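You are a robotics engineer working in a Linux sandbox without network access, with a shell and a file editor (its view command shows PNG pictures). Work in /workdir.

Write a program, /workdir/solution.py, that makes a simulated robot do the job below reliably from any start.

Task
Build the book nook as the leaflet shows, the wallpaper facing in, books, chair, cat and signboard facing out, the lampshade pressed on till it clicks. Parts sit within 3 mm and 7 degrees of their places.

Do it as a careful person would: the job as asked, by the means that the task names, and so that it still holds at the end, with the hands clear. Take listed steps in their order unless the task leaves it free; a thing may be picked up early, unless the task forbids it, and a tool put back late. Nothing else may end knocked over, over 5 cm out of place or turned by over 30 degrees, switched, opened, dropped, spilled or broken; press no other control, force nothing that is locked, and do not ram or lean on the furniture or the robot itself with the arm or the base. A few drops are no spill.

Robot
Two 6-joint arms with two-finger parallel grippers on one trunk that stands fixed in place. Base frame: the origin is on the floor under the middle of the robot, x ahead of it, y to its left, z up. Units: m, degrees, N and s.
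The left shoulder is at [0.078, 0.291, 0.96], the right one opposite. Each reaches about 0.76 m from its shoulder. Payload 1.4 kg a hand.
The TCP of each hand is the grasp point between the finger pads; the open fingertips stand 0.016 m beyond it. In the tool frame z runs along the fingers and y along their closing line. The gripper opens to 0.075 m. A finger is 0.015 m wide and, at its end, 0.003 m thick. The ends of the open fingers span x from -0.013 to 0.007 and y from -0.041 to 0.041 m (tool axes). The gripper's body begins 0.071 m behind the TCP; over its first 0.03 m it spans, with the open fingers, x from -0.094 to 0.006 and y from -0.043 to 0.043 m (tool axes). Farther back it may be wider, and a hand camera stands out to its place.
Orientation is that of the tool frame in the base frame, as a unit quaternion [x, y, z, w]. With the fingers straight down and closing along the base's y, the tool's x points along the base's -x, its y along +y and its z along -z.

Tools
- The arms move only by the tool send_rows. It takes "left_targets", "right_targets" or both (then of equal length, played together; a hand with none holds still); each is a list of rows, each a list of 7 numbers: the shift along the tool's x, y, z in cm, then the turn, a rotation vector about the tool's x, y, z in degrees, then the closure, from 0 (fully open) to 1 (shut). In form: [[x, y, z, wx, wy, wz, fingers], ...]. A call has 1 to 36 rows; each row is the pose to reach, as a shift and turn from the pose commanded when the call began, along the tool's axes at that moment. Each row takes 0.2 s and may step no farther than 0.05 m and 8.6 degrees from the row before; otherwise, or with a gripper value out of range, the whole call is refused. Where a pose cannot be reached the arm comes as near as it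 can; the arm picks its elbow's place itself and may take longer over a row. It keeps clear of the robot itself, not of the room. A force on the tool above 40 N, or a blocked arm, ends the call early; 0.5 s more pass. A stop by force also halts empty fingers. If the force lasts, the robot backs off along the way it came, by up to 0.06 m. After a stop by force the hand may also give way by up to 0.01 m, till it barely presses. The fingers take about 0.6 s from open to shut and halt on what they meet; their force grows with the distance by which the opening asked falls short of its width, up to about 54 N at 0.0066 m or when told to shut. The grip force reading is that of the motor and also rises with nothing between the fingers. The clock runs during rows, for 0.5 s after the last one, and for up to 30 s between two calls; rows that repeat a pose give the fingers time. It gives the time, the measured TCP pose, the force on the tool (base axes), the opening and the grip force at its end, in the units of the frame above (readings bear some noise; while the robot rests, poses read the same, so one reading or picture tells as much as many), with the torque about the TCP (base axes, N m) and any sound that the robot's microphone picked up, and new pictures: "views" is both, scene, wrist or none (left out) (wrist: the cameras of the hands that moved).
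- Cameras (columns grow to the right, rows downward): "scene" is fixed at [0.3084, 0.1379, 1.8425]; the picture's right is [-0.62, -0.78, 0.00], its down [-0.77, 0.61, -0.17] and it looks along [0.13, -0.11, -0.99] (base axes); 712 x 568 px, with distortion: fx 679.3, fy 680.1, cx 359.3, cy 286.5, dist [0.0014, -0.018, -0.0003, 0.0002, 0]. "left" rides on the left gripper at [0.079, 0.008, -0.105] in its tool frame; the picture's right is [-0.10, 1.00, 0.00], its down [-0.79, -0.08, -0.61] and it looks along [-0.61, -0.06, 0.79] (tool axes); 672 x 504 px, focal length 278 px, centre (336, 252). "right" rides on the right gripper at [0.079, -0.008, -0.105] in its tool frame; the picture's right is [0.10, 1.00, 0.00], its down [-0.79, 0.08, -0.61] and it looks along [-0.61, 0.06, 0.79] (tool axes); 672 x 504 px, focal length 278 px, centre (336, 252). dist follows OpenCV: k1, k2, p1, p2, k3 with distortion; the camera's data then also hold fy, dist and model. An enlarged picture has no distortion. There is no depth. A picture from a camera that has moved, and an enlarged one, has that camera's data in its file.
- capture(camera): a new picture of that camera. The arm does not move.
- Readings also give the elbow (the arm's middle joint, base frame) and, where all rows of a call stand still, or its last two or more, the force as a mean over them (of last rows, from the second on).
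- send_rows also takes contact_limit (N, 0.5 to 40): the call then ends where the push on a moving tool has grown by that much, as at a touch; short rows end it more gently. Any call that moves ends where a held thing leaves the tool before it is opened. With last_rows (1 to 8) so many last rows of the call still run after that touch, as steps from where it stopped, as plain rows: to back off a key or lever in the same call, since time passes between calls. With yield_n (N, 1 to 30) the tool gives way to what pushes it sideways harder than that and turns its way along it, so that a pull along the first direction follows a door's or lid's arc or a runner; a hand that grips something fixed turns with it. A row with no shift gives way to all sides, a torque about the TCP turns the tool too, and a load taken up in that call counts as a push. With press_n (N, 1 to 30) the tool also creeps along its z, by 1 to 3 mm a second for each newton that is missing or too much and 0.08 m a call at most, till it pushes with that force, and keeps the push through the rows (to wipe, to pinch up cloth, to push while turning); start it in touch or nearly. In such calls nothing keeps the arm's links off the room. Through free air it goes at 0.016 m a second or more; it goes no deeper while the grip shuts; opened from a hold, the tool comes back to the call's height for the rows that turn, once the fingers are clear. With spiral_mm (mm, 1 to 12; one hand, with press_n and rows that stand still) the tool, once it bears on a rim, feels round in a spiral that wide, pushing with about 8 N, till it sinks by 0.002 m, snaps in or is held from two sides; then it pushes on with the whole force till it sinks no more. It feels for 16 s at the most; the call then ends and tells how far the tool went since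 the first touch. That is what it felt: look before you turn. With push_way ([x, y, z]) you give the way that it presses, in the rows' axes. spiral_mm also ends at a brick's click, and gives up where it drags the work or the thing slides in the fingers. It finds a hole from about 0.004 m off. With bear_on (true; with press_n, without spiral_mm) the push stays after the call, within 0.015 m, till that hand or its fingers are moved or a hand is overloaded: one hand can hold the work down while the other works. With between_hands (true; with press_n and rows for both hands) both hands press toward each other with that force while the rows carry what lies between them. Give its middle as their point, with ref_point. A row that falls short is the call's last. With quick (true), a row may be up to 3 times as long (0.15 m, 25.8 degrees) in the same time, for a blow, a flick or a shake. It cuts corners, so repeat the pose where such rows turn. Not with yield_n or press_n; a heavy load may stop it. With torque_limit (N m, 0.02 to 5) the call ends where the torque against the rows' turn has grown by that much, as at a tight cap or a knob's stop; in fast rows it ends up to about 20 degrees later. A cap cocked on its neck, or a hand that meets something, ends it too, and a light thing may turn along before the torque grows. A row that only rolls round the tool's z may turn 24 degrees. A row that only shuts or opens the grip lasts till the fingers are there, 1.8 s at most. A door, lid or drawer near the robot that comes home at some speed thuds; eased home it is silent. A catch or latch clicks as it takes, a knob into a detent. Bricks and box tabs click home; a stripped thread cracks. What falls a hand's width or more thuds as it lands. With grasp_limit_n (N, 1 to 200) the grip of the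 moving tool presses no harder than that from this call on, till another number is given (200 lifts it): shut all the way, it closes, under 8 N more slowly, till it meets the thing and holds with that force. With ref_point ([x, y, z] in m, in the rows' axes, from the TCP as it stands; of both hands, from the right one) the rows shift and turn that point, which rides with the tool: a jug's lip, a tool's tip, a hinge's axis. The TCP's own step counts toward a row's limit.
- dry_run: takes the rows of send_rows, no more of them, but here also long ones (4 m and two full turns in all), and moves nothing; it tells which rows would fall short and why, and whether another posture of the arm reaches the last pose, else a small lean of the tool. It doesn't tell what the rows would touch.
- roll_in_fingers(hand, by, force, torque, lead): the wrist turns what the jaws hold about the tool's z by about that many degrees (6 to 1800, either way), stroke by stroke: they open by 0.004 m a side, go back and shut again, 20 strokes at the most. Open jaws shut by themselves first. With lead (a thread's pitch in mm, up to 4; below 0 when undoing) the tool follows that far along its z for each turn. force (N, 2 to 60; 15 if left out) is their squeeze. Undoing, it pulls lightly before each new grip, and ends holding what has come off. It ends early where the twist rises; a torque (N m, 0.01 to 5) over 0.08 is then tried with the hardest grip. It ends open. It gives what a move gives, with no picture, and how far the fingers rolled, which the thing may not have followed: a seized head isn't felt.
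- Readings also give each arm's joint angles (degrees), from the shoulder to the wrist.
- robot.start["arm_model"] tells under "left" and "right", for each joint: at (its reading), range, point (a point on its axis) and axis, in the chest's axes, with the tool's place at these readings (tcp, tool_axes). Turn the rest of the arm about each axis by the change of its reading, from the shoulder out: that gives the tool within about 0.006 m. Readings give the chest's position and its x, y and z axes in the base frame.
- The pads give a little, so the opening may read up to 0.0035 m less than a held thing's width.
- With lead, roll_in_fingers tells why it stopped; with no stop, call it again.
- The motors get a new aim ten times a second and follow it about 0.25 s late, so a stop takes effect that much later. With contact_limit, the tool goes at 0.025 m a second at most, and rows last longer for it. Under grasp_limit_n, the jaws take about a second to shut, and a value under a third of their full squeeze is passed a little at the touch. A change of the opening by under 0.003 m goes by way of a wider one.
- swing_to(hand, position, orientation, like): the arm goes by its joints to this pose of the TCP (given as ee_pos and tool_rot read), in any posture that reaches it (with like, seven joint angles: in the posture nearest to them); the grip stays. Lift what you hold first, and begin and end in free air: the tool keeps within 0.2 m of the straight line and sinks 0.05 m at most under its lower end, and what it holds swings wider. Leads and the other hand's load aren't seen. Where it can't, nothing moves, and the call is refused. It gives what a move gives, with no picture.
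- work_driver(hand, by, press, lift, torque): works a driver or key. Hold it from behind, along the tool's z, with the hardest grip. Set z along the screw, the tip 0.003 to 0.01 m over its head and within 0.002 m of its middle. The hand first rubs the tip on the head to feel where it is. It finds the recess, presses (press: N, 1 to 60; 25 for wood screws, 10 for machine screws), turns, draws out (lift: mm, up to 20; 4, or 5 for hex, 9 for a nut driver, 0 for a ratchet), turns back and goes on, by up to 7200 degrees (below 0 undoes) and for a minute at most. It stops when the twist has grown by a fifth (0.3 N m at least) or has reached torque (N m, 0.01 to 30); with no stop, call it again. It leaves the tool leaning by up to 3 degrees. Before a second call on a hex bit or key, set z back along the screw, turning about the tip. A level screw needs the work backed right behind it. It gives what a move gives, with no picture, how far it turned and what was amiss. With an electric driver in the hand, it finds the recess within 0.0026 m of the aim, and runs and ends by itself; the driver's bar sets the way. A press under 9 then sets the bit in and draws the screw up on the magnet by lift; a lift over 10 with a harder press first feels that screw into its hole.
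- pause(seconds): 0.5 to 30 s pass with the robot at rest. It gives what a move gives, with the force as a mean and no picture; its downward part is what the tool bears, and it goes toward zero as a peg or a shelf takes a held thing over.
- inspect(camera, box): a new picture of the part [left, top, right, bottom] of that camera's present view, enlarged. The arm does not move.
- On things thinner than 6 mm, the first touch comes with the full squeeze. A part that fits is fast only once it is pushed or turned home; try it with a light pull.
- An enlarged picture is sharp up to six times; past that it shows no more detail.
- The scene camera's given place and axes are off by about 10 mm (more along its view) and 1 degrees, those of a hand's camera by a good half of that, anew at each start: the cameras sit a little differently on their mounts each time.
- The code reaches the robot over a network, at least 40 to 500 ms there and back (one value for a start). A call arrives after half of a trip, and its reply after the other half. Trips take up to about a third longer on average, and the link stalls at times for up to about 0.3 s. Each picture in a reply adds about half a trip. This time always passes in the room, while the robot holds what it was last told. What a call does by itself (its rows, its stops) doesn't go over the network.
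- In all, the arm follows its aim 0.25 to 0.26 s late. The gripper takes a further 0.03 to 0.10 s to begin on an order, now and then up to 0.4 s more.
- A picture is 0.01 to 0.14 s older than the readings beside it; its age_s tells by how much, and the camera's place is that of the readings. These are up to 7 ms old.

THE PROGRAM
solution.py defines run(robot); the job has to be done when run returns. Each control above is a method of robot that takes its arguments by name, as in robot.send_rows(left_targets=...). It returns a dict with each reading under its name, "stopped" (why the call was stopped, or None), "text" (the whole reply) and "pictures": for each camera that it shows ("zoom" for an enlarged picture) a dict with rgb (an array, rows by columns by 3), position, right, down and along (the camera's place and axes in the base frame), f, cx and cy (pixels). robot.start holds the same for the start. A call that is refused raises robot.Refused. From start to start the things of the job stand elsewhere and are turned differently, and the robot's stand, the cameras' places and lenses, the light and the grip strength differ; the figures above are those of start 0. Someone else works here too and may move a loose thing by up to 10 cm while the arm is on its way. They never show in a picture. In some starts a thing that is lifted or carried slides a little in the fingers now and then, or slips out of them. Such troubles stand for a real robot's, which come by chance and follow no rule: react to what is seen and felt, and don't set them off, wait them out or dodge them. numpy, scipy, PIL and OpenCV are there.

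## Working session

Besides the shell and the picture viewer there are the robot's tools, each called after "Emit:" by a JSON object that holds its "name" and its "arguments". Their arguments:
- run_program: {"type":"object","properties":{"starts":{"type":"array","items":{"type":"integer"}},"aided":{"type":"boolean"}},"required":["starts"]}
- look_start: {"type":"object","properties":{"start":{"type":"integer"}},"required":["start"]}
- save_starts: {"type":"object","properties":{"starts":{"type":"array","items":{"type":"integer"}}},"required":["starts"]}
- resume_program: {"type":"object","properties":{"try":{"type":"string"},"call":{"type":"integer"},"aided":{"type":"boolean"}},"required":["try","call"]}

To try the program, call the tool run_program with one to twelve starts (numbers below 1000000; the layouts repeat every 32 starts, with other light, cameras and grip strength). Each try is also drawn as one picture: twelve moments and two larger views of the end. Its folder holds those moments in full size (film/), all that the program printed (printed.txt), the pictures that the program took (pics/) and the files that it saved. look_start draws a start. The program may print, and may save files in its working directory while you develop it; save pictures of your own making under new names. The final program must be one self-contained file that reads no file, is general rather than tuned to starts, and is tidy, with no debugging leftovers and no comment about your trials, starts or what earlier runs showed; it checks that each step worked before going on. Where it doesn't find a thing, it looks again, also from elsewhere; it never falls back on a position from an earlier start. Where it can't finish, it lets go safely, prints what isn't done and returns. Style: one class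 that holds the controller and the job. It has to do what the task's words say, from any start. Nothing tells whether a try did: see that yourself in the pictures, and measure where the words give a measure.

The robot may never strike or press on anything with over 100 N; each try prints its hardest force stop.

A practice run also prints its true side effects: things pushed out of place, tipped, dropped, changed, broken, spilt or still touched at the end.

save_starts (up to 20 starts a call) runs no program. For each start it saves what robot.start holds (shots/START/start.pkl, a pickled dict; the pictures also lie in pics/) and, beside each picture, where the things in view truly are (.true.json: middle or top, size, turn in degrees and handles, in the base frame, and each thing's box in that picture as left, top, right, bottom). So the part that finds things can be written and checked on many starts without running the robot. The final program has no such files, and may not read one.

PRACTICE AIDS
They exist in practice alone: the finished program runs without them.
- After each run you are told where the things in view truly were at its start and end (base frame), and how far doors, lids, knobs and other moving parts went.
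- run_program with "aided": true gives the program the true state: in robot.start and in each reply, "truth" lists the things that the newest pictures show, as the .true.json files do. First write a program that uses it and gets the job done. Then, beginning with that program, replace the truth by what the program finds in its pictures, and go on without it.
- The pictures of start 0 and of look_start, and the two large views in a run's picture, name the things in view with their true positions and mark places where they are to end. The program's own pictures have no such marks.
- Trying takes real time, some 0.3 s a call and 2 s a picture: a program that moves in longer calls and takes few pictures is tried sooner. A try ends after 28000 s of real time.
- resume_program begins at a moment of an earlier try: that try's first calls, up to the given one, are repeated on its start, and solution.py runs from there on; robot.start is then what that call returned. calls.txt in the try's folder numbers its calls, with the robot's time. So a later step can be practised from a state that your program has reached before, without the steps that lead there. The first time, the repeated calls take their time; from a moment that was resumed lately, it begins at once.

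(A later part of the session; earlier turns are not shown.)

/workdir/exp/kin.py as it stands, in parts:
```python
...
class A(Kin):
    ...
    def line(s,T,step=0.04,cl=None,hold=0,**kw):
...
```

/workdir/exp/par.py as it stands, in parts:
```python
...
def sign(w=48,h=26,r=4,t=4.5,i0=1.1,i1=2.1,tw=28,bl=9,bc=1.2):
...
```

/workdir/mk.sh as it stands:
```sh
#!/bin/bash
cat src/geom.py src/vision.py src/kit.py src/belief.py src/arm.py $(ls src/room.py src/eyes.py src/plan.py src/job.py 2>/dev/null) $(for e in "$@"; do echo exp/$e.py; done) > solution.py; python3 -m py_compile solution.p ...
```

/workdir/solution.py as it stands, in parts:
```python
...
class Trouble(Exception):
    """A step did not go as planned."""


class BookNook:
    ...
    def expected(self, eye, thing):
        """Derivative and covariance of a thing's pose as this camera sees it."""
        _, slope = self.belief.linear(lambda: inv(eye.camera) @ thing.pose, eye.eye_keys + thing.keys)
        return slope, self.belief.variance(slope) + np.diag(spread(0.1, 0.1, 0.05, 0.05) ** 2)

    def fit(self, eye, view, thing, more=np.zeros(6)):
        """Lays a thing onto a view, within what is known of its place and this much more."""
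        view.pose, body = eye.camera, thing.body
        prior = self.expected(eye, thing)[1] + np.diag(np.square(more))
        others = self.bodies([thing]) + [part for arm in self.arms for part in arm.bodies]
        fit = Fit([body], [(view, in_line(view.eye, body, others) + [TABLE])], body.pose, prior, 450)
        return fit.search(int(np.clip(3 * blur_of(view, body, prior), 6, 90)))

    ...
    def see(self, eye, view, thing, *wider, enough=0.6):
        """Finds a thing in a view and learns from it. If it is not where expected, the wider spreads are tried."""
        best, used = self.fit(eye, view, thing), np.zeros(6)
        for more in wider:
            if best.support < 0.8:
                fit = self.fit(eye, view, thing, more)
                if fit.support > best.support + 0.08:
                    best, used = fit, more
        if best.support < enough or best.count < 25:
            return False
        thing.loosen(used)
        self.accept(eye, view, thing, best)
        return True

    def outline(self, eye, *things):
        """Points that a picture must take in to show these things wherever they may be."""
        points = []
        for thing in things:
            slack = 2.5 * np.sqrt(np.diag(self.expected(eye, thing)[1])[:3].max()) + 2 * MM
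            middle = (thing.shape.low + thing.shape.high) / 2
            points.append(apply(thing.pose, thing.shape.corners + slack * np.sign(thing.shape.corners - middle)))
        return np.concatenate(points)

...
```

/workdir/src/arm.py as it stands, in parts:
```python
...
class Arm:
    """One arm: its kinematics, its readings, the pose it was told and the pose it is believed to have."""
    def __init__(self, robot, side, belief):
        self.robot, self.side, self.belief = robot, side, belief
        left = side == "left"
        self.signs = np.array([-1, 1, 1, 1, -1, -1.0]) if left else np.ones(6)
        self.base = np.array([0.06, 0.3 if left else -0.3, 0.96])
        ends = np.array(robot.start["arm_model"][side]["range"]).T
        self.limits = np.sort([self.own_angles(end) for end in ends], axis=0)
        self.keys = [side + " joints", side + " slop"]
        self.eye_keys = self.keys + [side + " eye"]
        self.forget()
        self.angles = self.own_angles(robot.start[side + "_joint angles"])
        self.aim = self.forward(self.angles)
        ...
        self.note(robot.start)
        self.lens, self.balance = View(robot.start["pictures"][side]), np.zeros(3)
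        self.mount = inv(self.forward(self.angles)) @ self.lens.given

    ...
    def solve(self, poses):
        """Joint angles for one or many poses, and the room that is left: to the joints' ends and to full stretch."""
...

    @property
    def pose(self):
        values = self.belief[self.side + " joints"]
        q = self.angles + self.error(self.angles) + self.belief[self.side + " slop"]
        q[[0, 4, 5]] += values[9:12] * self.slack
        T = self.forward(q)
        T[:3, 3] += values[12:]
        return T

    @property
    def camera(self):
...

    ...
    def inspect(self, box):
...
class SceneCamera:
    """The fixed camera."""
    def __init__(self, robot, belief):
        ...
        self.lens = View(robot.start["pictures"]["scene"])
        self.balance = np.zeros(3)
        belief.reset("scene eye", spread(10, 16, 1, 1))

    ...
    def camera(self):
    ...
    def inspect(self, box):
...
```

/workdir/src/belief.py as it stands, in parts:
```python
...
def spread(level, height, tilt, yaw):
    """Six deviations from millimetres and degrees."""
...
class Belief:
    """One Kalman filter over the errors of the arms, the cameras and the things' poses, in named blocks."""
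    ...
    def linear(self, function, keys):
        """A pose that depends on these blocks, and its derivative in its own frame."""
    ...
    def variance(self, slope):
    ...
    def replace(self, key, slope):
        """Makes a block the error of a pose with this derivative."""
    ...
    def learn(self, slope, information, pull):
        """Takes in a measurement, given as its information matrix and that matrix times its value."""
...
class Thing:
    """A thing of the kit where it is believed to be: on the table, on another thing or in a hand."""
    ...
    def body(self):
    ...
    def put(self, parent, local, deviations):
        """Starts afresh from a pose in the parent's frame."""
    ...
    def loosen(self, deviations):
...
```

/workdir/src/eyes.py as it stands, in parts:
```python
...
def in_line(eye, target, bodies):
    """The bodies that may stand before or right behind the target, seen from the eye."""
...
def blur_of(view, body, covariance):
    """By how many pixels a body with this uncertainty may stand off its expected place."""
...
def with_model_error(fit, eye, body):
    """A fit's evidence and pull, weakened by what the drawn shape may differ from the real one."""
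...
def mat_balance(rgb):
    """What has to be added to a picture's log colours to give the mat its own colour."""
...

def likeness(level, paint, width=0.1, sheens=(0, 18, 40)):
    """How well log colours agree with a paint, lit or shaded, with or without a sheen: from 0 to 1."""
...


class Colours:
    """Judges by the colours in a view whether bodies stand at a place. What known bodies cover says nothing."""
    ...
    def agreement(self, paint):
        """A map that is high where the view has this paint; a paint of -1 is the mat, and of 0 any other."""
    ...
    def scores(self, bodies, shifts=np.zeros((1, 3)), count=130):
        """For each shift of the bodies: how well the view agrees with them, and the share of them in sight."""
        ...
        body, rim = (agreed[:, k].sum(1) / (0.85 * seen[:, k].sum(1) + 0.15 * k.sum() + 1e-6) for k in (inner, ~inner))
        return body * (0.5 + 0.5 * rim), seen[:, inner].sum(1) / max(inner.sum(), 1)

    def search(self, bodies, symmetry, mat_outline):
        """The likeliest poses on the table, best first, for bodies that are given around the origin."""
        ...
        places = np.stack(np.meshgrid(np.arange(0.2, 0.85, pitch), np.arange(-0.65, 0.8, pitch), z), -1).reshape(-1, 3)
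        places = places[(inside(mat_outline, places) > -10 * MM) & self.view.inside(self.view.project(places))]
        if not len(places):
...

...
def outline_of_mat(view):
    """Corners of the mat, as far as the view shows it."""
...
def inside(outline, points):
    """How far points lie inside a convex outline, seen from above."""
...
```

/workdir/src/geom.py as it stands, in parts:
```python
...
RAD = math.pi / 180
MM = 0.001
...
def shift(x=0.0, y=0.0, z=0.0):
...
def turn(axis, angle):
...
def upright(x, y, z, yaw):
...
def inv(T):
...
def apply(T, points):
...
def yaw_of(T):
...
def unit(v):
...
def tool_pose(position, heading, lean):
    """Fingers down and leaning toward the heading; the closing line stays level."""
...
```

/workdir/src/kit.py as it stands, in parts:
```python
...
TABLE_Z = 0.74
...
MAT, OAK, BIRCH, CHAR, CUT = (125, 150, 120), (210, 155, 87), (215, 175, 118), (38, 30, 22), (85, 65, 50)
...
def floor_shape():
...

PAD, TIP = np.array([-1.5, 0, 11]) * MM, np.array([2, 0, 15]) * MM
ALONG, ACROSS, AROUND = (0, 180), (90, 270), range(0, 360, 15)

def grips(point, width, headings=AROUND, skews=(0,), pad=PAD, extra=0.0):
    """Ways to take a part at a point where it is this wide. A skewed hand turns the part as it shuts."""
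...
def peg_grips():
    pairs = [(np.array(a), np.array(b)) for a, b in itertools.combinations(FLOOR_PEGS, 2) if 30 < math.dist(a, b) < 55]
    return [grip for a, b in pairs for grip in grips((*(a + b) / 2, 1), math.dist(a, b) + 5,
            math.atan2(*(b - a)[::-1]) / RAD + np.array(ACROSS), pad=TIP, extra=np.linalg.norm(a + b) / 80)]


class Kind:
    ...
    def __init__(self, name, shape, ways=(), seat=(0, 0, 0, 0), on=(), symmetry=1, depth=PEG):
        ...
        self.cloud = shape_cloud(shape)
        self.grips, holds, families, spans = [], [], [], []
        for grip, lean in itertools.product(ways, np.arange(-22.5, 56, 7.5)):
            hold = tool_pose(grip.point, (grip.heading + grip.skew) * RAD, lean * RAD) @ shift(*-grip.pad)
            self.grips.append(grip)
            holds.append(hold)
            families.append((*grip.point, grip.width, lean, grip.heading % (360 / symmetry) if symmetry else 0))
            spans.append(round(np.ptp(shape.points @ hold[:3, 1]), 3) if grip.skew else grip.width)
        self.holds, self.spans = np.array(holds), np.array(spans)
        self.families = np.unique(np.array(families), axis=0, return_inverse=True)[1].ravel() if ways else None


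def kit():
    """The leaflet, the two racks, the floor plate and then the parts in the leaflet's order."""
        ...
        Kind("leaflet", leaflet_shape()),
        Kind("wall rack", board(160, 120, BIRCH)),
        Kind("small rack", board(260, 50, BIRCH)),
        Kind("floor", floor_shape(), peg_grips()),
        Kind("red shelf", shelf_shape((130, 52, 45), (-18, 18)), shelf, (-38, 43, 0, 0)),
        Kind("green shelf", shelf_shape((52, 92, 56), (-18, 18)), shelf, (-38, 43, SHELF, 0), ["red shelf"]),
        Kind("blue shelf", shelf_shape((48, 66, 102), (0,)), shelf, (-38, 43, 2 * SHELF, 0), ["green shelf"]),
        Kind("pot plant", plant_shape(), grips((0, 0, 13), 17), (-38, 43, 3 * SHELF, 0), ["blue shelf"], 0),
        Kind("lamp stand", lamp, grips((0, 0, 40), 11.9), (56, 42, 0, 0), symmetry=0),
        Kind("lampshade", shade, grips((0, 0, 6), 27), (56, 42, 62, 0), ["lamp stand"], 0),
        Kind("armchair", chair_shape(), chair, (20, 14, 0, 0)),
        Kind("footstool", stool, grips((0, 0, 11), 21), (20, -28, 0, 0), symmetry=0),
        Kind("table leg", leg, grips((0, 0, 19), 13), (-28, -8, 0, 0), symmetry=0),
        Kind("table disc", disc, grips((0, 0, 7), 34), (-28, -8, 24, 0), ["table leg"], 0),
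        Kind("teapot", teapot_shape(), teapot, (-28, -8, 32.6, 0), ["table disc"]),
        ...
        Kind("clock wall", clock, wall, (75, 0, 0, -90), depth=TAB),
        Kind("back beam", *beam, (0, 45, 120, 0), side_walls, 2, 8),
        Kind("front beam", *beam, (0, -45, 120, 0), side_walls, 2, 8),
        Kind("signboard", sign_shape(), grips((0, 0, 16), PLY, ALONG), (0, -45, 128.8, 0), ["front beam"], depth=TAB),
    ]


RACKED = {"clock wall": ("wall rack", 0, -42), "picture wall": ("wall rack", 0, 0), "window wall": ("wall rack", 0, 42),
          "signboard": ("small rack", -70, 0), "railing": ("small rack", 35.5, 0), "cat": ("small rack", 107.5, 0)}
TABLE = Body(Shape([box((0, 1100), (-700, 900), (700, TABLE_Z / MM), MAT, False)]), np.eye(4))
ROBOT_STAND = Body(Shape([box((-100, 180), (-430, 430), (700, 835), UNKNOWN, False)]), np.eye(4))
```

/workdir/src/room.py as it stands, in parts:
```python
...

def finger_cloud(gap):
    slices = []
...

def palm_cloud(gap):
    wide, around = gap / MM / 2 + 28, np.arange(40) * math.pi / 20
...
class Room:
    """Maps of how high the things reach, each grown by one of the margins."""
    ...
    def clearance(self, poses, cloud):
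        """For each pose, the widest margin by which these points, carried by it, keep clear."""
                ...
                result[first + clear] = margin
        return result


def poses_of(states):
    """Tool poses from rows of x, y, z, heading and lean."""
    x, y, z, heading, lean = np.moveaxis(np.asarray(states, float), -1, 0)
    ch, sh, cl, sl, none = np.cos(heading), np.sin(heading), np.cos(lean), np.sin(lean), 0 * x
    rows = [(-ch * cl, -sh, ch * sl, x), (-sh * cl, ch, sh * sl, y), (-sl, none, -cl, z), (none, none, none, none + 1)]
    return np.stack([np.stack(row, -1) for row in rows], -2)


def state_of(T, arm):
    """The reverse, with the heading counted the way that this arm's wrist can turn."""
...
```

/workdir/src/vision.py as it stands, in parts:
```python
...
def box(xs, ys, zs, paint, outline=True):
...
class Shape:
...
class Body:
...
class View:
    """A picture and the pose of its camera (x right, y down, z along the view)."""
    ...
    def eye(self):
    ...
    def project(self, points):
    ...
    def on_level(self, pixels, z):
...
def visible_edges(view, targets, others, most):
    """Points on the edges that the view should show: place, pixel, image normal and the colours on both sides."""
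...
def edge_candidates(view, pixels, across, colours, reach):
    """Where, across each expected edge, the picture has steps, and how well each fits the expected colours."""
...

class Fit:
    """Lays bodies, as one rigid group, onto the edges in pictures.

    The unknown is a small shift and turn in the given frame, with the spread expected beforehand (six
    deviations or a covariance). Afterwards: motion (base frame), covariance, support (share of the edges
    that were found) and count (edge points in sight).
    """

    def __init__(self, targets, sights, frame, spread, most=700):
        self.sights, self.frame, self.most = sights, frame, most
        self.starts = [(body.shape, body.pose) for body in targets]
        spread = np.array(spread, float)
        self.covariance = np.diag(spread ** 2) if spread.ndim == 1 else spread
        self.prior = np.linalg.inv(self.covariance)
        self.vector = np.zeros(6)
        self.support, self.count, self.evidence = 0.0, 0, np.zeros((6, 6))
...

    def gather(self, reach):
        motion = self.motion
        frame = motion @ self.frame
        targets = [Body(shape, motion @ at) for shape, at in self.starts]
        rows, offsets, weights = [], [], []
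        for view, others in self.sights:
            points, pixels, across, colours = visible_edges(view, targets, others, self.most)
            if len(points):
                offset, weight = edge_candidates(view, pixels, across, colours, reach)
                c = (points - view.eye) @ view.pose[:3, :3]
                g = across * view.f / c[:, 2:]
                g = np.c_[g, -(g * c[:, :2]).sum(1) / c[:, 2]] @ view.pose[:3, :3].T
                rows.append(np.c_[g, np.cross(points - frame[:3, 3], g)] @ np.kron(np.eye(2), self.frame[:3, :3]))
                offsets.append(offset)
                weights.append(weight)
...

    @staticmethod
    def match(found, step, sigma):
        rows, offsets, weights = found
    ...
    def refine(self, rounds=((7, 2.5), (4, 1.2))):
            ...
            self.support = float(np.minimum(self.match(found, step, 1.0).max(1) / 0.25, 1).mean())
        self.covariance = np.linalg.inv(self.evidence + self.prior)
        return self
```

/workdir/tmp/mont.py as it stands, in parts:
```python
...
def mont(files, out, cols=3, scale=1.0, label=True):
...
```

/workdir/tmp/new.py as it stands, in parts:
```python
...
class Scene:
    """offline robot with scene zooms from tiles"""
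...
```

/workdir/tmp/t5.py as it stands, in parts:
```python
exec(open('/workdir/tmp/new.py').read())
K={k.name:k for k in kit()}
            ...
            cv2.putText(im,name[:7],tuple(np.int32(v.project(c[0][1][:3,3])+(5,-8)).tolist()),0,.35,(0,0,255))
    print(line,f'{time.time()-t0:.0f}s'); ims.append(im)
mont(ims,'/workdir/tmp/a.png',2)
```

View /workdir/tmp/a.png

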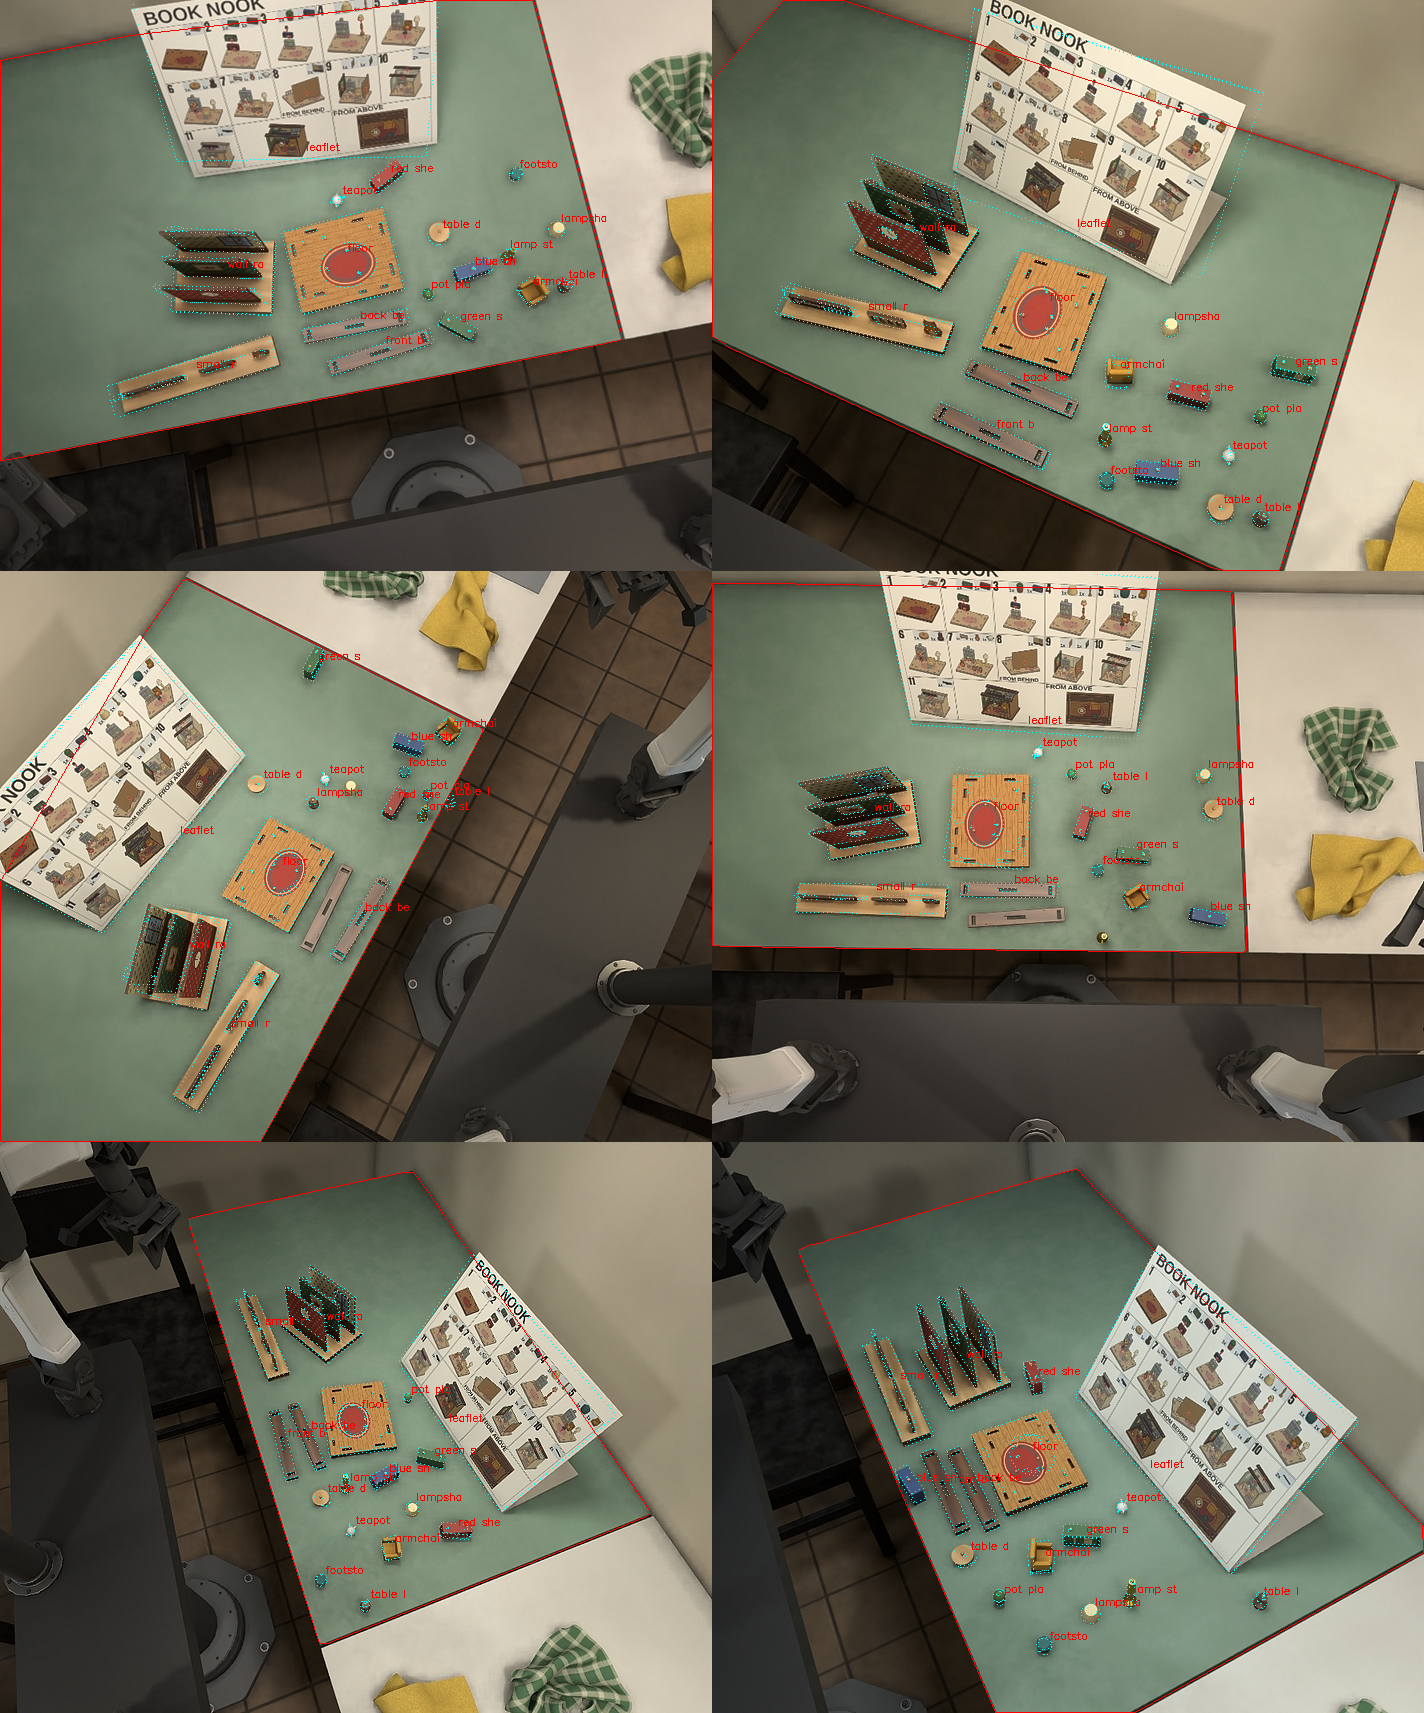

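```bash
cd /workdir && python3 - <<'E'
s=open('src/kit.py').read()
s=s.replace('''PAD, TIP = np.array([-1.5, 0, 11]) * MM, np.array([2, 0, 15]) * MM
''','''PAD, TIP = np.array([-1.5, 0, 11]) * MM, np.array([3.5, 0, 15.5]) * MM
FINGER_END = np.array([[6.5, 0, 16], [-6, 0, 16]]) * MM
LEANS = (-22.5, -15, -7.5, 0, 7.5, 15, 22.5, 30, 37.5, 43, 47, 50, 53)
''')
s=s.replace('''        for grip, lean in itertools.product(ways, np.arange(-22.5, 56, 7.5)):
            hold = tool_pose(grip.point, (grip.heading + grip.skew) * RAD, lean * RAD) @ shift(*-grip.pad)
            self.grips.append(grip)
            holds.append(hold)
''','''        for grip, lean in itertools.product(ways, LEANS):
            hold = tool_pose(grip.point, (grip.heading + grip.skew) * RAD, lean * RAD) @ shift(*-grip.pad)
            hold[2, 3] += max(0, min(1.5 * MM, grip.point[2]) - apply(hold, FINGER_END)[:, 2].min())
            self.grips.append(grip)
            holds.append(hold)
            costs.append(grip.cost + ((lean - 12) / 25) ** 2 / 2)
''')
s=s.replace("self.grips, holds, families, spans = [], [], [], []","self.grips, holds, families, spans, costs = [], [], [], [], []")
s=s.replace('''        self.holds, self.spans = np.array(holds), np.array(spans)
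''','''        self.holds, self.spans, self.costs = np.array(holds), np.array(spans), np.array(costs)
        self.square = np.array([not grip.skew for grip in self.grips])
''')
s=s.replace('''grips((*(a + b) / 2, 1), math.dist''','''grips((*(a + b) / 2, 0), math.dist''')
s=s.replace('''def kit():''','''    def by_family(self, costs):
        """The least of the holds' costs in each family, along the last axis."""
        order = np.argsort(self.families, kind="stable")
        return np.minimum.reduceat(costs[..., order], np.flatnonzero(np.diff(self.families[order], prepend=-1)), -1)


def kit():''').replace('''if ways else None


    def by_family''','''if ways else None

    def by_family''')
open('src/kit.py','w').write(s)

s=open('src/room.py').read()
s=s.replace('''def finger_cloud(gap):''','''@functools.lru_cache(64)
def finger_cloud(gap):''').replace('''def palm_cloud(gap):''','''@functools.lru_cache(64)
def palm_cloud(gap):''')
s=s.replace('''        return result


def poses_of''','''        return result

    def in_sight(self, eyes, points, short=8 * MM):
        """Whether the lines from the eyes are free up to a little short of the points."""
        eyes, points = np.broadcast_arrays(eyes, points)
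        lines = np.zeros((len(eyes), 4, 4))
        lines[:, :3, 3] = points + short * unit(eyes - points)
        lines[:, :3, 0] = eyes - lines[:, :3, 3]
        return self.clearance(lines, np.outer(np.linspace(0, 1, 50) ** 2, (1, 0, 0))) > 0


def poses_of''')
s+='''

def ramp(value, least, plenty):
    """A cost that is 0 where there is plenty, 2 at the least that will do and endless below."""
    return np.where(value < least, np.inf, 2 * (np.maximum(plenty - value, 0) / (plenty - least)) ** 2)


def reach_costs(arm, tools, rise):
    """How hard it is for an arm to take these poses and those that lie so much above them."""
    costs = []
    for height in (0, rise):
        q, joints, stretch = arm.solve(shift(z=height) @ tools)
        costs.append(ramp(joints, 4 * RAD, 14 * RAD) + ramp(stretch, 3 * MM, 30 * MM)
                     + 0.3 * np.abs(q[..., 4]) + 0.15 * np.abs(q[..., 5]))
    return np.maximum(*costs)


def room_costs(arm, tools, gaps, body, others):
    """How hard it is to have the hand at these poses around a body, and by how much the fingers keep clear."""
    room, whole = Room(others), Room(others + [body], TABLE_Z)
    fingers, palm = np.zeros(len(tools)), np.zeros(len(tools))
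    for gap in np.unique(gaps):
        fingers[gaps == gap] = room.clearance(shift(z=4 * MM) @ tools[gaps == gap], finger_cloud(gap))
        palm[gaps == gap] = whole.clearance(tools[gaps == gap], palm_cloud(gap))
    seen = room.in_sight((tools @ arm.mount)[:, :3, 3], tools[:, :3, 3])
    return 2 * ramp(fingers, 1.4 * MM, 9 * MM) + 1.5 * ramp(palm, 2.9 * MM, 14 * MM) + 2.0 * ~seen, fingers


def footprint(*bodies):
    return cv2.convexHull(np.float32(np.concatenate([apply(body.pose, body.shape.corners)[:, :2] for body in bodies])))[:, 0]


def distance_between(one, two):
    """The widest gap along any side of two convex outlines; it is below 0 where they overlap."""
    gaps = []
    for a, b in ((one, two), (two, one)):
        normals = unit((np.roll(a, -1, 0) - a)[:, ::-1] * (1, -1))
        gaps.append(((b @ normals.T).min(0) - (a @ normals.T).max(0)).max())
    return max(gaps)
'''
open('src/room.py','w').write(s)
s=open('src/eyes.py').read()
s=s.replace("sheens=(0, 18, 40)","sheens=(0, 20, 50)")
open('src/eyes.py','w').write(s)
E
cat > src/job.py <<'E'


# ---------------------------------------------------------------- the job

SEARCH_ORDER = ["floor", "wall rack", "leaflet", "small rack", "back beam", "front beam", "armchair", "blue shelf",
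                "green shelf", "red shelf", "table disc", "lampshade", "teapot", "footstool", "pot plant", "lamp stand",
                "table leg"]
MISTAKEN_TURNS = {"floor": 2, "wall rack": 2, "small rack": 2, "armchair": 4, "teapot": 12}
SIDED = ("red shelf", "green shelf", "blue shelf", "armchair", "teapot")


class Trouble(Exception):
    """A step did not go as planned."""


class BookNook:
    def __init__(self, robot):
        self.robot, self.belief, self.random = robot, Belief(), np.random.default_rng(0)
        self.arms = [Arm(robot, side, self.belief) for side in ("left", "right")]
        self.scene = SceneCamera(robot, self.belief)
        self.things = {kind.name: Thing(kind, self.belief) for kind in kit()}
        self.floor, self.parts = self.things["floor"], list(self.things.values())[4:]
        self.mat, self.unsure = None, set()

    # ------------------------------------------------------------ seeing

    def bodies(self, without=()):
        return [thing.body for thing in self.things.values() if thing.known and thing not in without] + [ROBOT_STAND]

    def with_load(self, thing):
        return [thing] + [part for part in self.parts if part.parent is thing]

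    def hands(self):
        return [body for arm in self.arms for body in arm.bodies]

    def picture(self, eye, points=None, rim=12):
        """A new view, enlarged to these points."""
        eye.lens.pose, low, high = eye.camera, np.zeros(2), eye.lens.size
        if points is not None:
            pixels = eye.lens.project(points)
            low, high = np.maximum(pixels.min(0) - rim, 0), np.minimum(pixels.max(0) + rim, eye.lens.size)
        half = np.clip(((high - low) / eye.lens.size).max(), 1 / 5, 1) * eye.lens.size / 2
        middle = np.clip((low + high) / 2, half, eye.lens.size - half)
        picture = eye.inspect([int(v) for v in np.r_[middle - half, middle + half]])
        if eye.balance is None:
            eye.balance = mat_balance(picture["rgb"])
        return View(picture, eye.camera, eye.balance)

    def expected(self, eye, thing):
        """Derivative and covariance of a thing's pose as this camera sees it."""
        _, slope = self.belief.linear(lambda: inv(eye.camera) @ thing.pose, eye.eye_keys + thing.keys)
        return slope, self.belief.variance(slope) + np.diag(spread(0.1, 0.1, 0.05, 0.05) ** 2)

    def outline(self, eye, *things):
        """Points that a picture must take in to show these things wherever they may be."""
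        points = []
        for thing in things:
            slack = 2.5 * np.sqrt(np.diag(self.expected(eye, thing)[1])[:3].max()) + 2 * MM
            middle = (thing.shape.low + thing.shape.high) / 2
            points.append(apply(thing.pose, thing.shape.corners + slack * np.sign(thing.shape.corners - middle)))
        return np.concatenate(points)

    def fit(self, eye, view, thing, more=np.zeros(6)):
        """Lays a thing onto a view, within what is known of its place and this much more."""
        view.pose, body = eye.camera, thing.body
        prior = self.expected(eye, thing)[1] + np.diag(np.square(more))
        others = in_line(view.eye, body, self.bodies([thing]) + self.hands()) + [TABLE]
        fit = Fit([body], [(view, others)], body.pose, prior, 450)
        return fit.search(int(np.clip(3 * blur_of(view, body, prior), 6, 90)))

    def accept(self, eye, view, thing, fit):
        self.belief.learn(self.expected(eye, thing)[0], *with_model_error(fit, view.eye, thing.body))

    def see(self, eye, view, thing, *wider, enough=0.6):
        """Finds a thing in a view and learns from it. If it is not where expected, the wider spreads are tried."""
        best, used = self.fit(eye, view, thing), np.zeros(6)
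        for more in wider:
            if best.support < 0.8:
                fit = self.fit(eye, view, thing, more)
                if fit.support > best.support + 0.08:
                    best, used = fit, more
        if best.support < enough or best.count < 25:
            return False
        thing.loosen(used)
        self.accept(eye, view, thing, best)
        return True

    def assume(self, eye, thing, at):
        """Takes a thing to stand on the table where this camera seems to show it."""
        round_part = not thing.kind.symmetry
        thing.put(None, at, spread(100, 0.3, 0.05, 0.05 if round_part else 30))
        sight, size = apply(inv(at), eye.camera[:3, 3]), np.ptp(thing.shape.corners, axis=0).max()
        information = np.zeros((6, 6))
        information[:3, :3] = (np.eye(3) - np.outer(unit(sight), unit(sight))) / (2 * MM + 0.02 * size) ** 2
        information[5, 5] = 1 / (2 * RAD + 5 * MM / size) ** 2
        self.belief.learn(self.expected(eye, thing)[0], information, np.zeros(6))

    def recognise(self, eye, view, thing, at):
        """How well a view shows a thing near this pose, in the best of the turns that look alike, and its pose there."""
        group, count, found = self.with_load(thing), MISTAKEN_TURNS.get(thing.name, 1), []
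        thing.local = None
        colours = Colours(view, self.bodies() + self.hands())
        for k in range(count):
            self.assume(eye, thing, at @ turn(2, 2 * math.pi * k / count))
            fit = self.fit(eye, view, thing)
            colour = colours.scores([Body(one.shape, fit.motion @ one.pose) for one in group], count=400)[0][0]
            there = fit.motion @ thing.pose
            found.append(((fit.count > 25) * (fit.support + min(colour, 0.6)), upright(*there[:2, 3], at[2, 3], yaw_of(there))))
        thing.local = None
        return max(found, key=lambda entry: entry[0])

    def find(self, thing, eye, view):
        """Searches a whole view for a loose thing by its colours, and makes sure of it in enlarged views."""
        thing.local, view.pose = None, eye.camera
        group = [Body(one.shape, np.eye(4) if one is thing else one.relative) for one in self.with_load(thing)]
        colours, tried = Colours(view, self.bodies() + self.hands()), []
        for score, at in colours.search(group, thing.kind.symmetry, self.mat)[:3]:
            if score > 0.2 and not any(merit > 1.1 for merit, *_ in tried):
                self.assume(eye, thing, at)
                zoom = self.picture(eye, self.outline(eye, *self.with_load(thing)))
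                tried.append((*self.recognise(eye, zoom, thing, at), zoom))
        merit, at, zoom = max(tried, key=lambda entry: entry[0], default=(0, None, None))
        if merit > 0.85:
            self.assume(eye, thing, at)
            self.see(eye, zoom, thing, enough=0.3)
            self.unsure |= {thing.name} & set(SIDED)
        return thing.known

    def survey(self):
        """Finds with the fixed camera all that it shows."""
        view = self.picture(self.scene)
        self.mat = outline_of_mat(view)
        for name, (rack, x, y) in RACKED.items():
            self.things[name].put(self.things[rack], shift(x * MM, y * MM), spread(0.4, 0.2, 0.5, 0.3))
        for name in SEARCH_ORDER:
            self.find(self.things[name], self.scene, view)
E
python3 - <<'E'
import re
s=open('/workdir/src/belief.py').read()
s=s.replace('''    @property
    def keys(self):
        return [self.name]''','''    @property
    def known(self):
        return self.local is not None and getattr(self.parent, "known", True)

    @property
    def keys(self):
        return [self.name]''')
open('/workdir/src/belief.py','w').write(s)
s=open('/workdir/src/arm.py').read()
s=s.replace('''        self.lens, self.balance = View(robot.start["pictures"][side]), np.zeros(3)''','''        self.lens, self.balance = View(robot.start["pictures"][side]), None''').replace("        self.balance = np.zeros(3)\n","        self.balance = None\n")
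open('/workdir/src/arm.py','w').write(s)
E
cat > tmp/t6.py <<'E'
exec(open('/workdir/tmp/new.py').read())
_r=BookNook.recognise
def rec(self,eye,view,thing,at):
    r=_r(self,eye,view,thing,at); line.append(f'{thing.name[:7]} {100*r[0]:.0f}'); return r
BookNook.recognise=rec; BookNook.hands=lambda s:[]
ims=[]
for n in map(int,sys.argv[1:]):
    s=Scene(n); job=BookNook(s); line=[]; t0=time.time(); job.survey(); v=job.picture(job.scene)
    im=v.rgb[:,:,::-1].copy()
    for t in job.things.values():
        if t.known:
            for u in np.int32(visible_edges(v,[t.body],job.bodies([t]),900)[1]+.5): im[u[1],u[0]]=(255,255,0)
            cv2.putText(im,t.name[:7],tuple(np.int32(v.project(t.pose[:3,3])+(5,-8)).tolist()),0,.35,(0,0,255))
    print(n,' | '.join(line),f'{time.time()-t0:.0f}s','MISSING',[t.name for t in job.things.values() if not t.known]); ims.append(im)
    pickle.dump(dict(mat=job.mat,poses={t.name:t.pose for t in job.things.values() if t.known}),open(f'/workdir/tmp/lay{n}.pkl','wb'))
mont(ims,f'/workdir/tmp/a{sys.argv[1]}.png',2)
E
export OMP_NUM_THREADS=1; python3 tmp/t6.py 32 33 34 35 38 40 & python3 tmp/t6.py 41 43 36 37 39 42 > tmp/o.txt; wait; cat tmp/o.txt
```

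```text
32 floor 0 | floor 41 | floor 0 | wall ra 0 | wall ra 60 | wall ra 129 | leaflet 103 | leaflet 103 | leaflet 76 | small r 154 | back be 114 | front b 104 | front b 81 | front b 43 | armchai 112 | blue sh 117 | green s 102 | green s 101 | green s 62 | red she 96 | red she 96 | red she 83 | table d 123 | lampsha 112 | teapot 134 | footsto 122 | pot pla 118 | lamp st 87 | lamp st 39 | lamp st 32 | table l 119 41s MISSING ['floor']
33 floor 149 | wall ra 138 | leaflet 129 | small r 0 | small r 0 | small r 0 | back be 0 | back be 122 | front b 0 | front b 127 | armchai 150 | blue sh 125 | green s 145 | red she 119 | table d 145 | lampsha 90 | lampsha 93 | lampsha 52 | teapot 128 | footsto 160 | pot pla 144 | lamp st 99 | lamp st 100 | table l 59 | table l 70 | table l 66 39s MISSING ['small rack', 'table leg', 'railing', 'cat', 'signboard']
34 floor 159 | wall ra 156 | leaflet 146 | small r 136 | back be 140 | front b 141 | armchai 154 | blue sh 125 | green s 144 | red she 125 | table d 159 | lampsha 52 | lampsha 157 | teapot 138 | footsto 160 | pot pla 151 | lamp st 123 | table l 145 21s MISSING []
35 floor 158 | wall ra 157 | leaflet 160 | small r 160 | back be 141 | front b 133 | armchai 148 | blue sh 151 | green s 146 | red she 139 | table d 157 | lampsha 154 | teapot 133 | footsto 160 | pot pla 148 | lamp st 107 | lamp st 106 | table l 44 | table l 44 | table l 43 21s MISSING ['table leg']
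38 floor 156 | wall ra 156 | leaflet 129 | small r 160 | back be 159 | front b 159 | armchai 133 | blue sh 129 | green s 154 | red she 131 | table d 159 | lampsha 147 | teapot 138 | footsto 160 | pot pla 147 | lamp st 112 | table l 146 23s MISSING []
40 floor 155 | wall ra 160 | leaflet 154 | small r 160 | back be 160 | front b 160 | armchai 139 | blue sh 153 | green s 144 | red she 151 | table d 155 | lampsha 149 | teapot 133 | footsto 160 | pot pla 141 | lamp st 115 | table l 152 25s MISSING []
41 floor 67 | floor 49 | floor 36 | wall ra 103 | wall ra 110 | leaflet 153 | small r 160 | back be 144 | front b 142 | armchai 147 | blue sh 120 | green s 155 | red she 136 | table d 154 | lampsha 160 | teapot 129 | footsto 160 | pot pla 143 | lamp st 108 | lamp st 108 | table l 142 33s MISSING ['floor']
43 floor 156 | wall ra 159 | leaflet 148 | small r 160 | back be 156 | front b 152 | armchai 154 | blue sh 157 | green s 146 | red she 125 | table d 156 | lampsha 156 | teapot 130 | footsto 159 | pot pla 146 | lamp st 137 | table l 142 30s MISSING []
36 floor 149 | wall ra 151 | leaflet 134 | small r 29 | small r 29 | small r 55 | back be 134 | front b 39 | front b 43 | front b 43 | armchai 146 | blue sh 147 | green s 107 | green s 107 | green s 107 | red she 145 | table d 156 | lampsha 158 | teapot 86 | teapot 83 | teapot 128 | pot pla 133 | lamp st 116 | table l 67 | table l 51 | table l 58 40s MISSING ['small rack', 'footstool', 'table leg', 'railing', 'cat', 'front beam', 'signboard']
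37 leaflet 143 | armchai 42 | armchai 38 | armchai 55 | blue sh 57 | blue sh 61 | blue sh 77 | green s 104 | green s 73 | green s 100 | red she 32 | red she 28 | table d 38 | table d 34 | table d 26 | lampsha 47 | lampsha 53 | lampsha 35 | teapot 72 | teapot 60 | teapot 69 | pot pla 120 | lamp st 129 | table l 31 | table l 35 | table l 24 28s MISSING ['wall rack', 'small rack', 'floor', 'red shelf', 'blue shelf', 'lampshade', 'armchair', 'footstool', 'table leg', 'table disc', 'teapot', 'railing', 'cat', 'window wall', 'picture wall', 'clock wall', 'back beam', 'front beam', 'signboard']
39 floor 25 | wall ra 52 | leaflet 147 | small r 51 | small r 23 | back be 71 | back be 71 | back be 46 | front b 71 | front b 71 | front b 46 | armchai 59 | armchai 65 | armchai 53 | blue sh 31 | green s 56 | green s 43 | green s 36 | red she 30 | red she 34 | table d 66 | table d 56 | table d 41 | lampsha 62 | lampsha 78 | lampsha 63 | teapot 109 | teapot 78 | teapot 75 | lamp st 30 | lamp st 31 | lamp st 54 | table l 58 | table l 68 | table l 66 58s MISSING ['wall rack', 'small rack', 'floor', 'red shelf', 'green shelf', 'blue shelf', 'pot plant', 'lamp stand', 'lampshade', 'armchair', 'footstool', 'table leg', 'table disc', 'railing', 'cat', 'window wall', 'picture wall', 'clock wall', 'back beam', 'front beam', 'signboard']
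42 floor 148 | wall ra 153 | leaflet 144 | small r 158 | back be 74 | back be 86 | back be 87 | front b 52 | front b 70 | front b 51 | armchai 107 | armchai 62 | armchai 63 | green s 57 | green s 33 | green s 38 | red she 112 | table d 58 | table d 49 | table d 30 | lampsha 156 | teapot 78 | teapot 77 | teapot 83 | pot pla 147 | table l 70 | table l 70 | table l 72 33s MISSING ['green shelf', 'blue shelf', 'lamp stand', 'footstool', 'table leg', 'table disc', 'teapot', 'front beam']
```

```bash
cd /workdir && cat > tmp/t7.py <<'E'
exec(open('/workdir/tmp/new.py').read())
_r=BookNook.recognise; ims=[]
def rec(self,eye,view,thing,at):
    r=_r(self,eye,view,thing,at)
    if thing.name==want:
        im=view.rgb[:,:,::-1].copy()
        for T,c in ((at,(0,0,255)),(r[1],(255,255,0))):
            for u in np.int32(visible_edges(view,[Body(thing.shape,T)],[],900)[1]+.5): cv2.circle(im,tuple(u.tolist()),1,c,-1)
        cv2.putText(im,f'{n} {r[0]:.2f}',(10,30),0,1,(0,0,255),2); ims.append(im)
    return r
BookNook.recognise=rec; BookNook.hands=lambda s:[]
ALL=SEARCH_ORDER[:]
for a in sys.argv[1:]:
    n,want=a.split(':'); SEARCH_ORDER[:]=ALL[:ALL.index(want)+1]
    job=BookNook(Scene(int(n))); job.survey(); print(job.scene.balance)
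mont(ims,f'/workdir/tmp/a.png',3,.6)
E
export OMP_NUM_THREADS=1; python3 tmp/t7.py 32:floor 41:floor "33:small rack" "35:table leg"
```

```text
[0.09 0.15 0.11]
[0.15 0.14 0.03]
[0.04 0.09 0.07]
[0.03 0.11 0.09]
```

View /workdir/tmp/a.png

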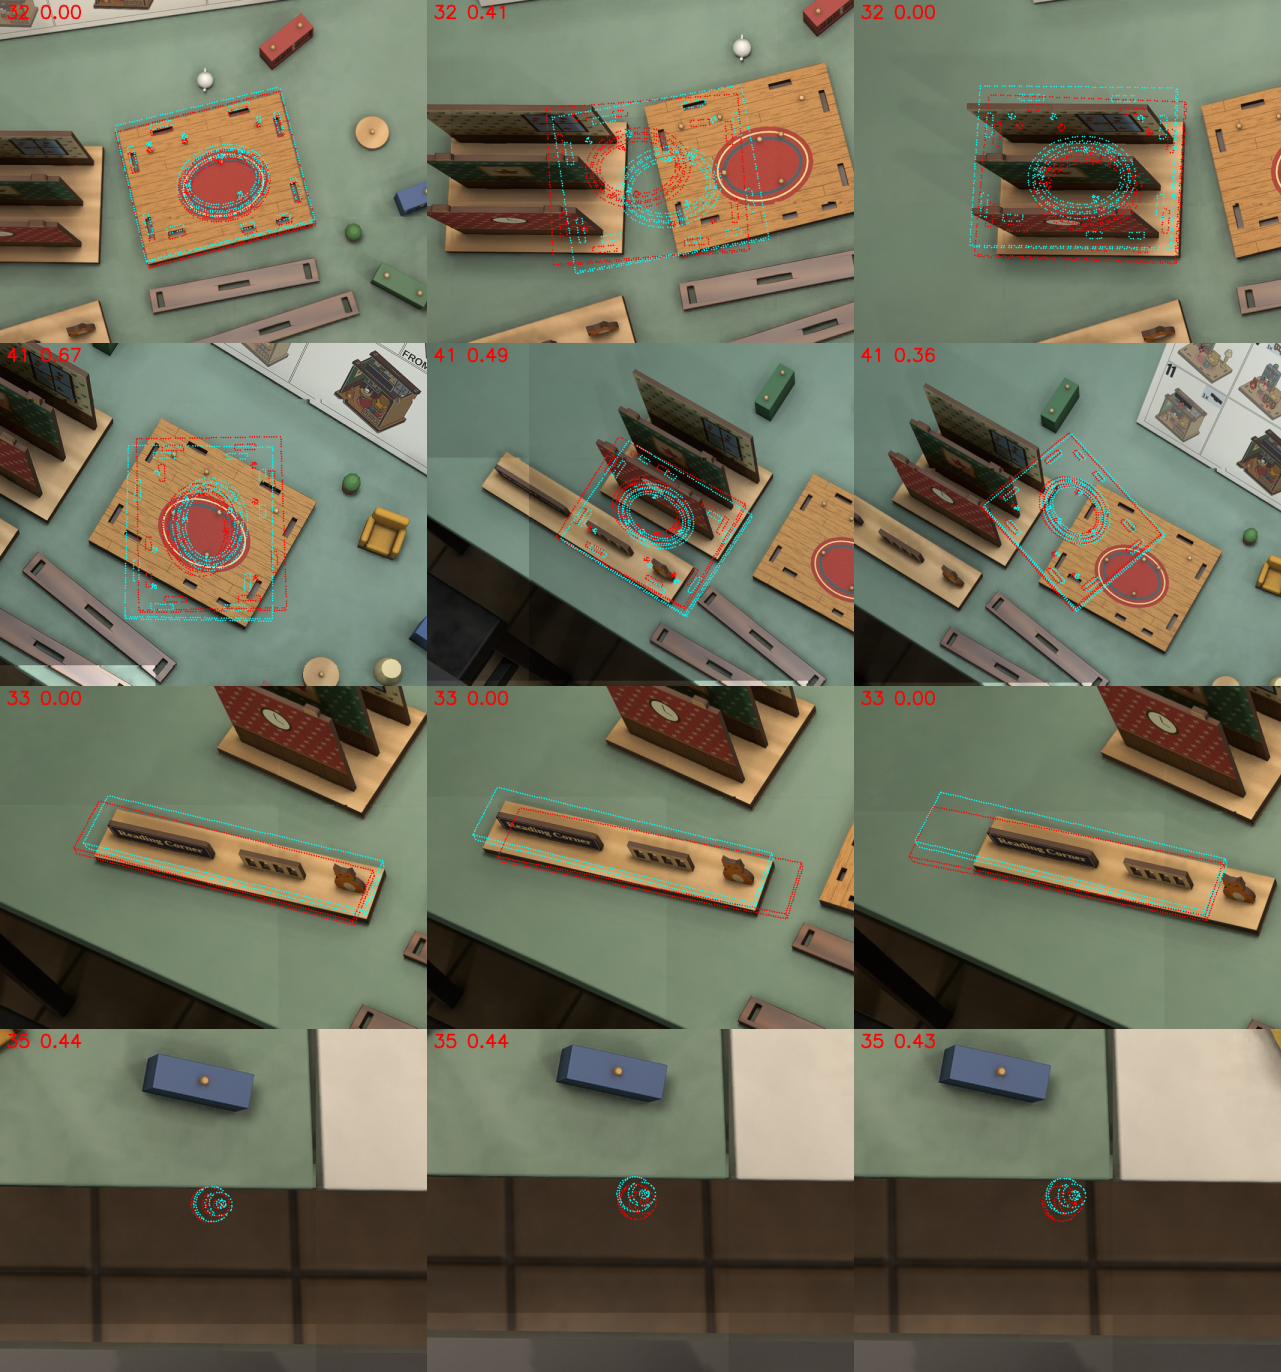

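```bash
cd /workdir && python3 - <<'E'
s=open('src/kit.py').read()
s=s.replace("TABLE = Body(Shape([box((0, 1100), (-700, 900), (700, TABLE_Z / MM), MAT, False)]), np.eye(4))","BACKDROP = Body(Shape([box((-200, 1400), (-1000, 1200), (600, 660), MAT, False)]), np.eye(4))")
open('src/kit.py','w').write(s)
s=open('src/vision.py').read()
s=s.replace('''class Fit:
    """Lays bodies, as one rigid group, onto the edges in pictures.

    The unknown is a small shift and turn in the given frame, with the spread expected beforehand (six
    deviations or a covariance). Afterwards: motion (base frame), covariance, support (share of the edges
    that were found) and count (edge points in sight).
    """

    def __init__(self, targets, sights, frame, spread, most=700):
        self.sights, self.frame, self.most = sights, frame, most
        self.starts = [(body.shape, body.pose) for body in targets]
        spread = np.array(spread, float)
        self.covariance = np.diag(spread ** 2) if spread.ndim == 1 else spread
        self.prior = np.linalg.inv(self.covariance)
''','''class Fit:
    """Lays a body onto the edges in a view. Its riders move with it, the others stay; both may hide it.

    The unknown is a small shift and turn in the body's frame, with the covariance expected beforehand.
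    Afterwards: motion (base frame), support (share of the edges that were found) and count (edge points in sight).
    """

    def __init__(self, view, body, covariance, others=(), riders=()):
        self.view, self.frame, self.moving, self.others = view, body.pose, [body, *riders], list(others)
        self.covariance, self.prior = covariance, np.linalg.inv(covariance)
''')
a=s.index("    def gather(self, reach):"); b=s.index("    @staticmethod\n    def match")
s=s[:a]+'''    def gather(self, reach):
        view, motion = self.view, self.motion
        body, *riders = [Body(one.shape, motion @ one.pose) for one in self.moving]
        points, pixels, across, colours = visible_edges(view, [body], riders + self.others, 450)
        self.count = len(points)
        if self.count < 12:
            return None
        c = (points - view.eye) @ view.pose[:3, :3]
        g = across * view.f / c[:, 2:]
        g = np.c_[g, -(g * c[:, :2]).sum(1) / c[:, 2]] @ view.pose[:3, :3].T
        rows = np.c_[g, np.cross(points - body.pose[:3, 3], g)] @ np.kron(np.eye(2), self.frame[:3, :3])
        return rows, *edge_candidates(view, pixels, across, colours, reach)

'''+s[b:]
s=s.replace("        self.covariance = np.linalg.inv(self.evidence + self.prior)\n","")
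open('src/vision.py','w').write(s)
s=open('src/eyes.py').read()
s=s.replace("inside(mat_outline, places) > -10 * MM","inside(mat_outline, places) > 4 * MM").replace("(0.5 + 0.5 * rim)","(0.35 + 0.65 * rim)")
open('src/eyes.py','w').write(s)
s=open('src/job.py').read()
s=s.replace('''        others = in_line(view.eye, body, self.bodies([thing]) + self.hands()) + [TABLE]
        fit = Fit([body], [(view, others)], body.pose, prior, 450)
''','''        group = self.with_load(thing)
        others = in_line(view.eye, body, self.bodies(group) + self.hands()) + [BACKDROP]
        fit = Fit(view, body, prior, others, [one.body for one in group[1:]])
''')
s=s.replace('''            there = fit.motion @ thing.pose
            found.append(((fit.count > 25) * (fit.support + min(colour, 0.6)), upright(*there[:2, 3], at[2, 3], yaw_of(there))))
''','''            there = fit.motion @ thing.pose
            place = view.on_level(view.project(there[:3, 3]), at[2, 3])
            found.append(((fit.count > 25) * (fit.support + min(colour, 0.6)), upright(*place, yaw_of(there))))
''')
open('src/job.py','w').write(s)
E
cat > tmp/t8.py <<'E'
exec(open('/workdir/tmp/new.py').read())
ims=[]
for n in (41,32):
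    s=Scene(n); v=View(s.D['whole'],balance=mat_balance(s.D['whole']['rgb'])); c=Colours(v,[])
    ims+=[v.rgb[:,:,::-1]]+[cv2.cvtColor(np.uint8(255*m.reshape(c.mat.shape)),8) for m in (c.mat,c.agreement(OAK))]
    t=[t for t in s.truth if 'floor' in t['name']][0]; print(t['centre'],t['yaw'])
    for sc,T in c.search([Body(floor_shape(),np.eye(4))],1,outline_of_mat(v)): print(sc,T[:3,3],yaw_of(T)/RAD)
mont(ims,'/workdir/tmp/a.png',3,.7)
E
export OMP_NUM_THREADS=1; python3 tmp/t8.py
```

```text
[0.508, 0.041, 0.75] -87.0
0.4504289497917083 [0.51 0.04 0.76] -146.66666666666669
0.2383161616143646 [0.51 0.13 0.76] 76.66666666666666
0.22982962623282238 [0.44 0.24 0.76] 106.66666666666667
0.20777269880827287 [0.4  0.37 0.76] 113.33333333333331
[0.563, 0.114, 0.75] -87.0
0.5574598703045793 [0.57 0.06 0.76] -93.33333333333336
0.27692925163703264 [0.59 0.26 0.76] -103.33333333333334
0.24687826872502297 [0.47 0.37 0.76] 96.66666666666667
0.22994245756592724 [ 0.59 -0.03  0.76] -66.66666666666664
```

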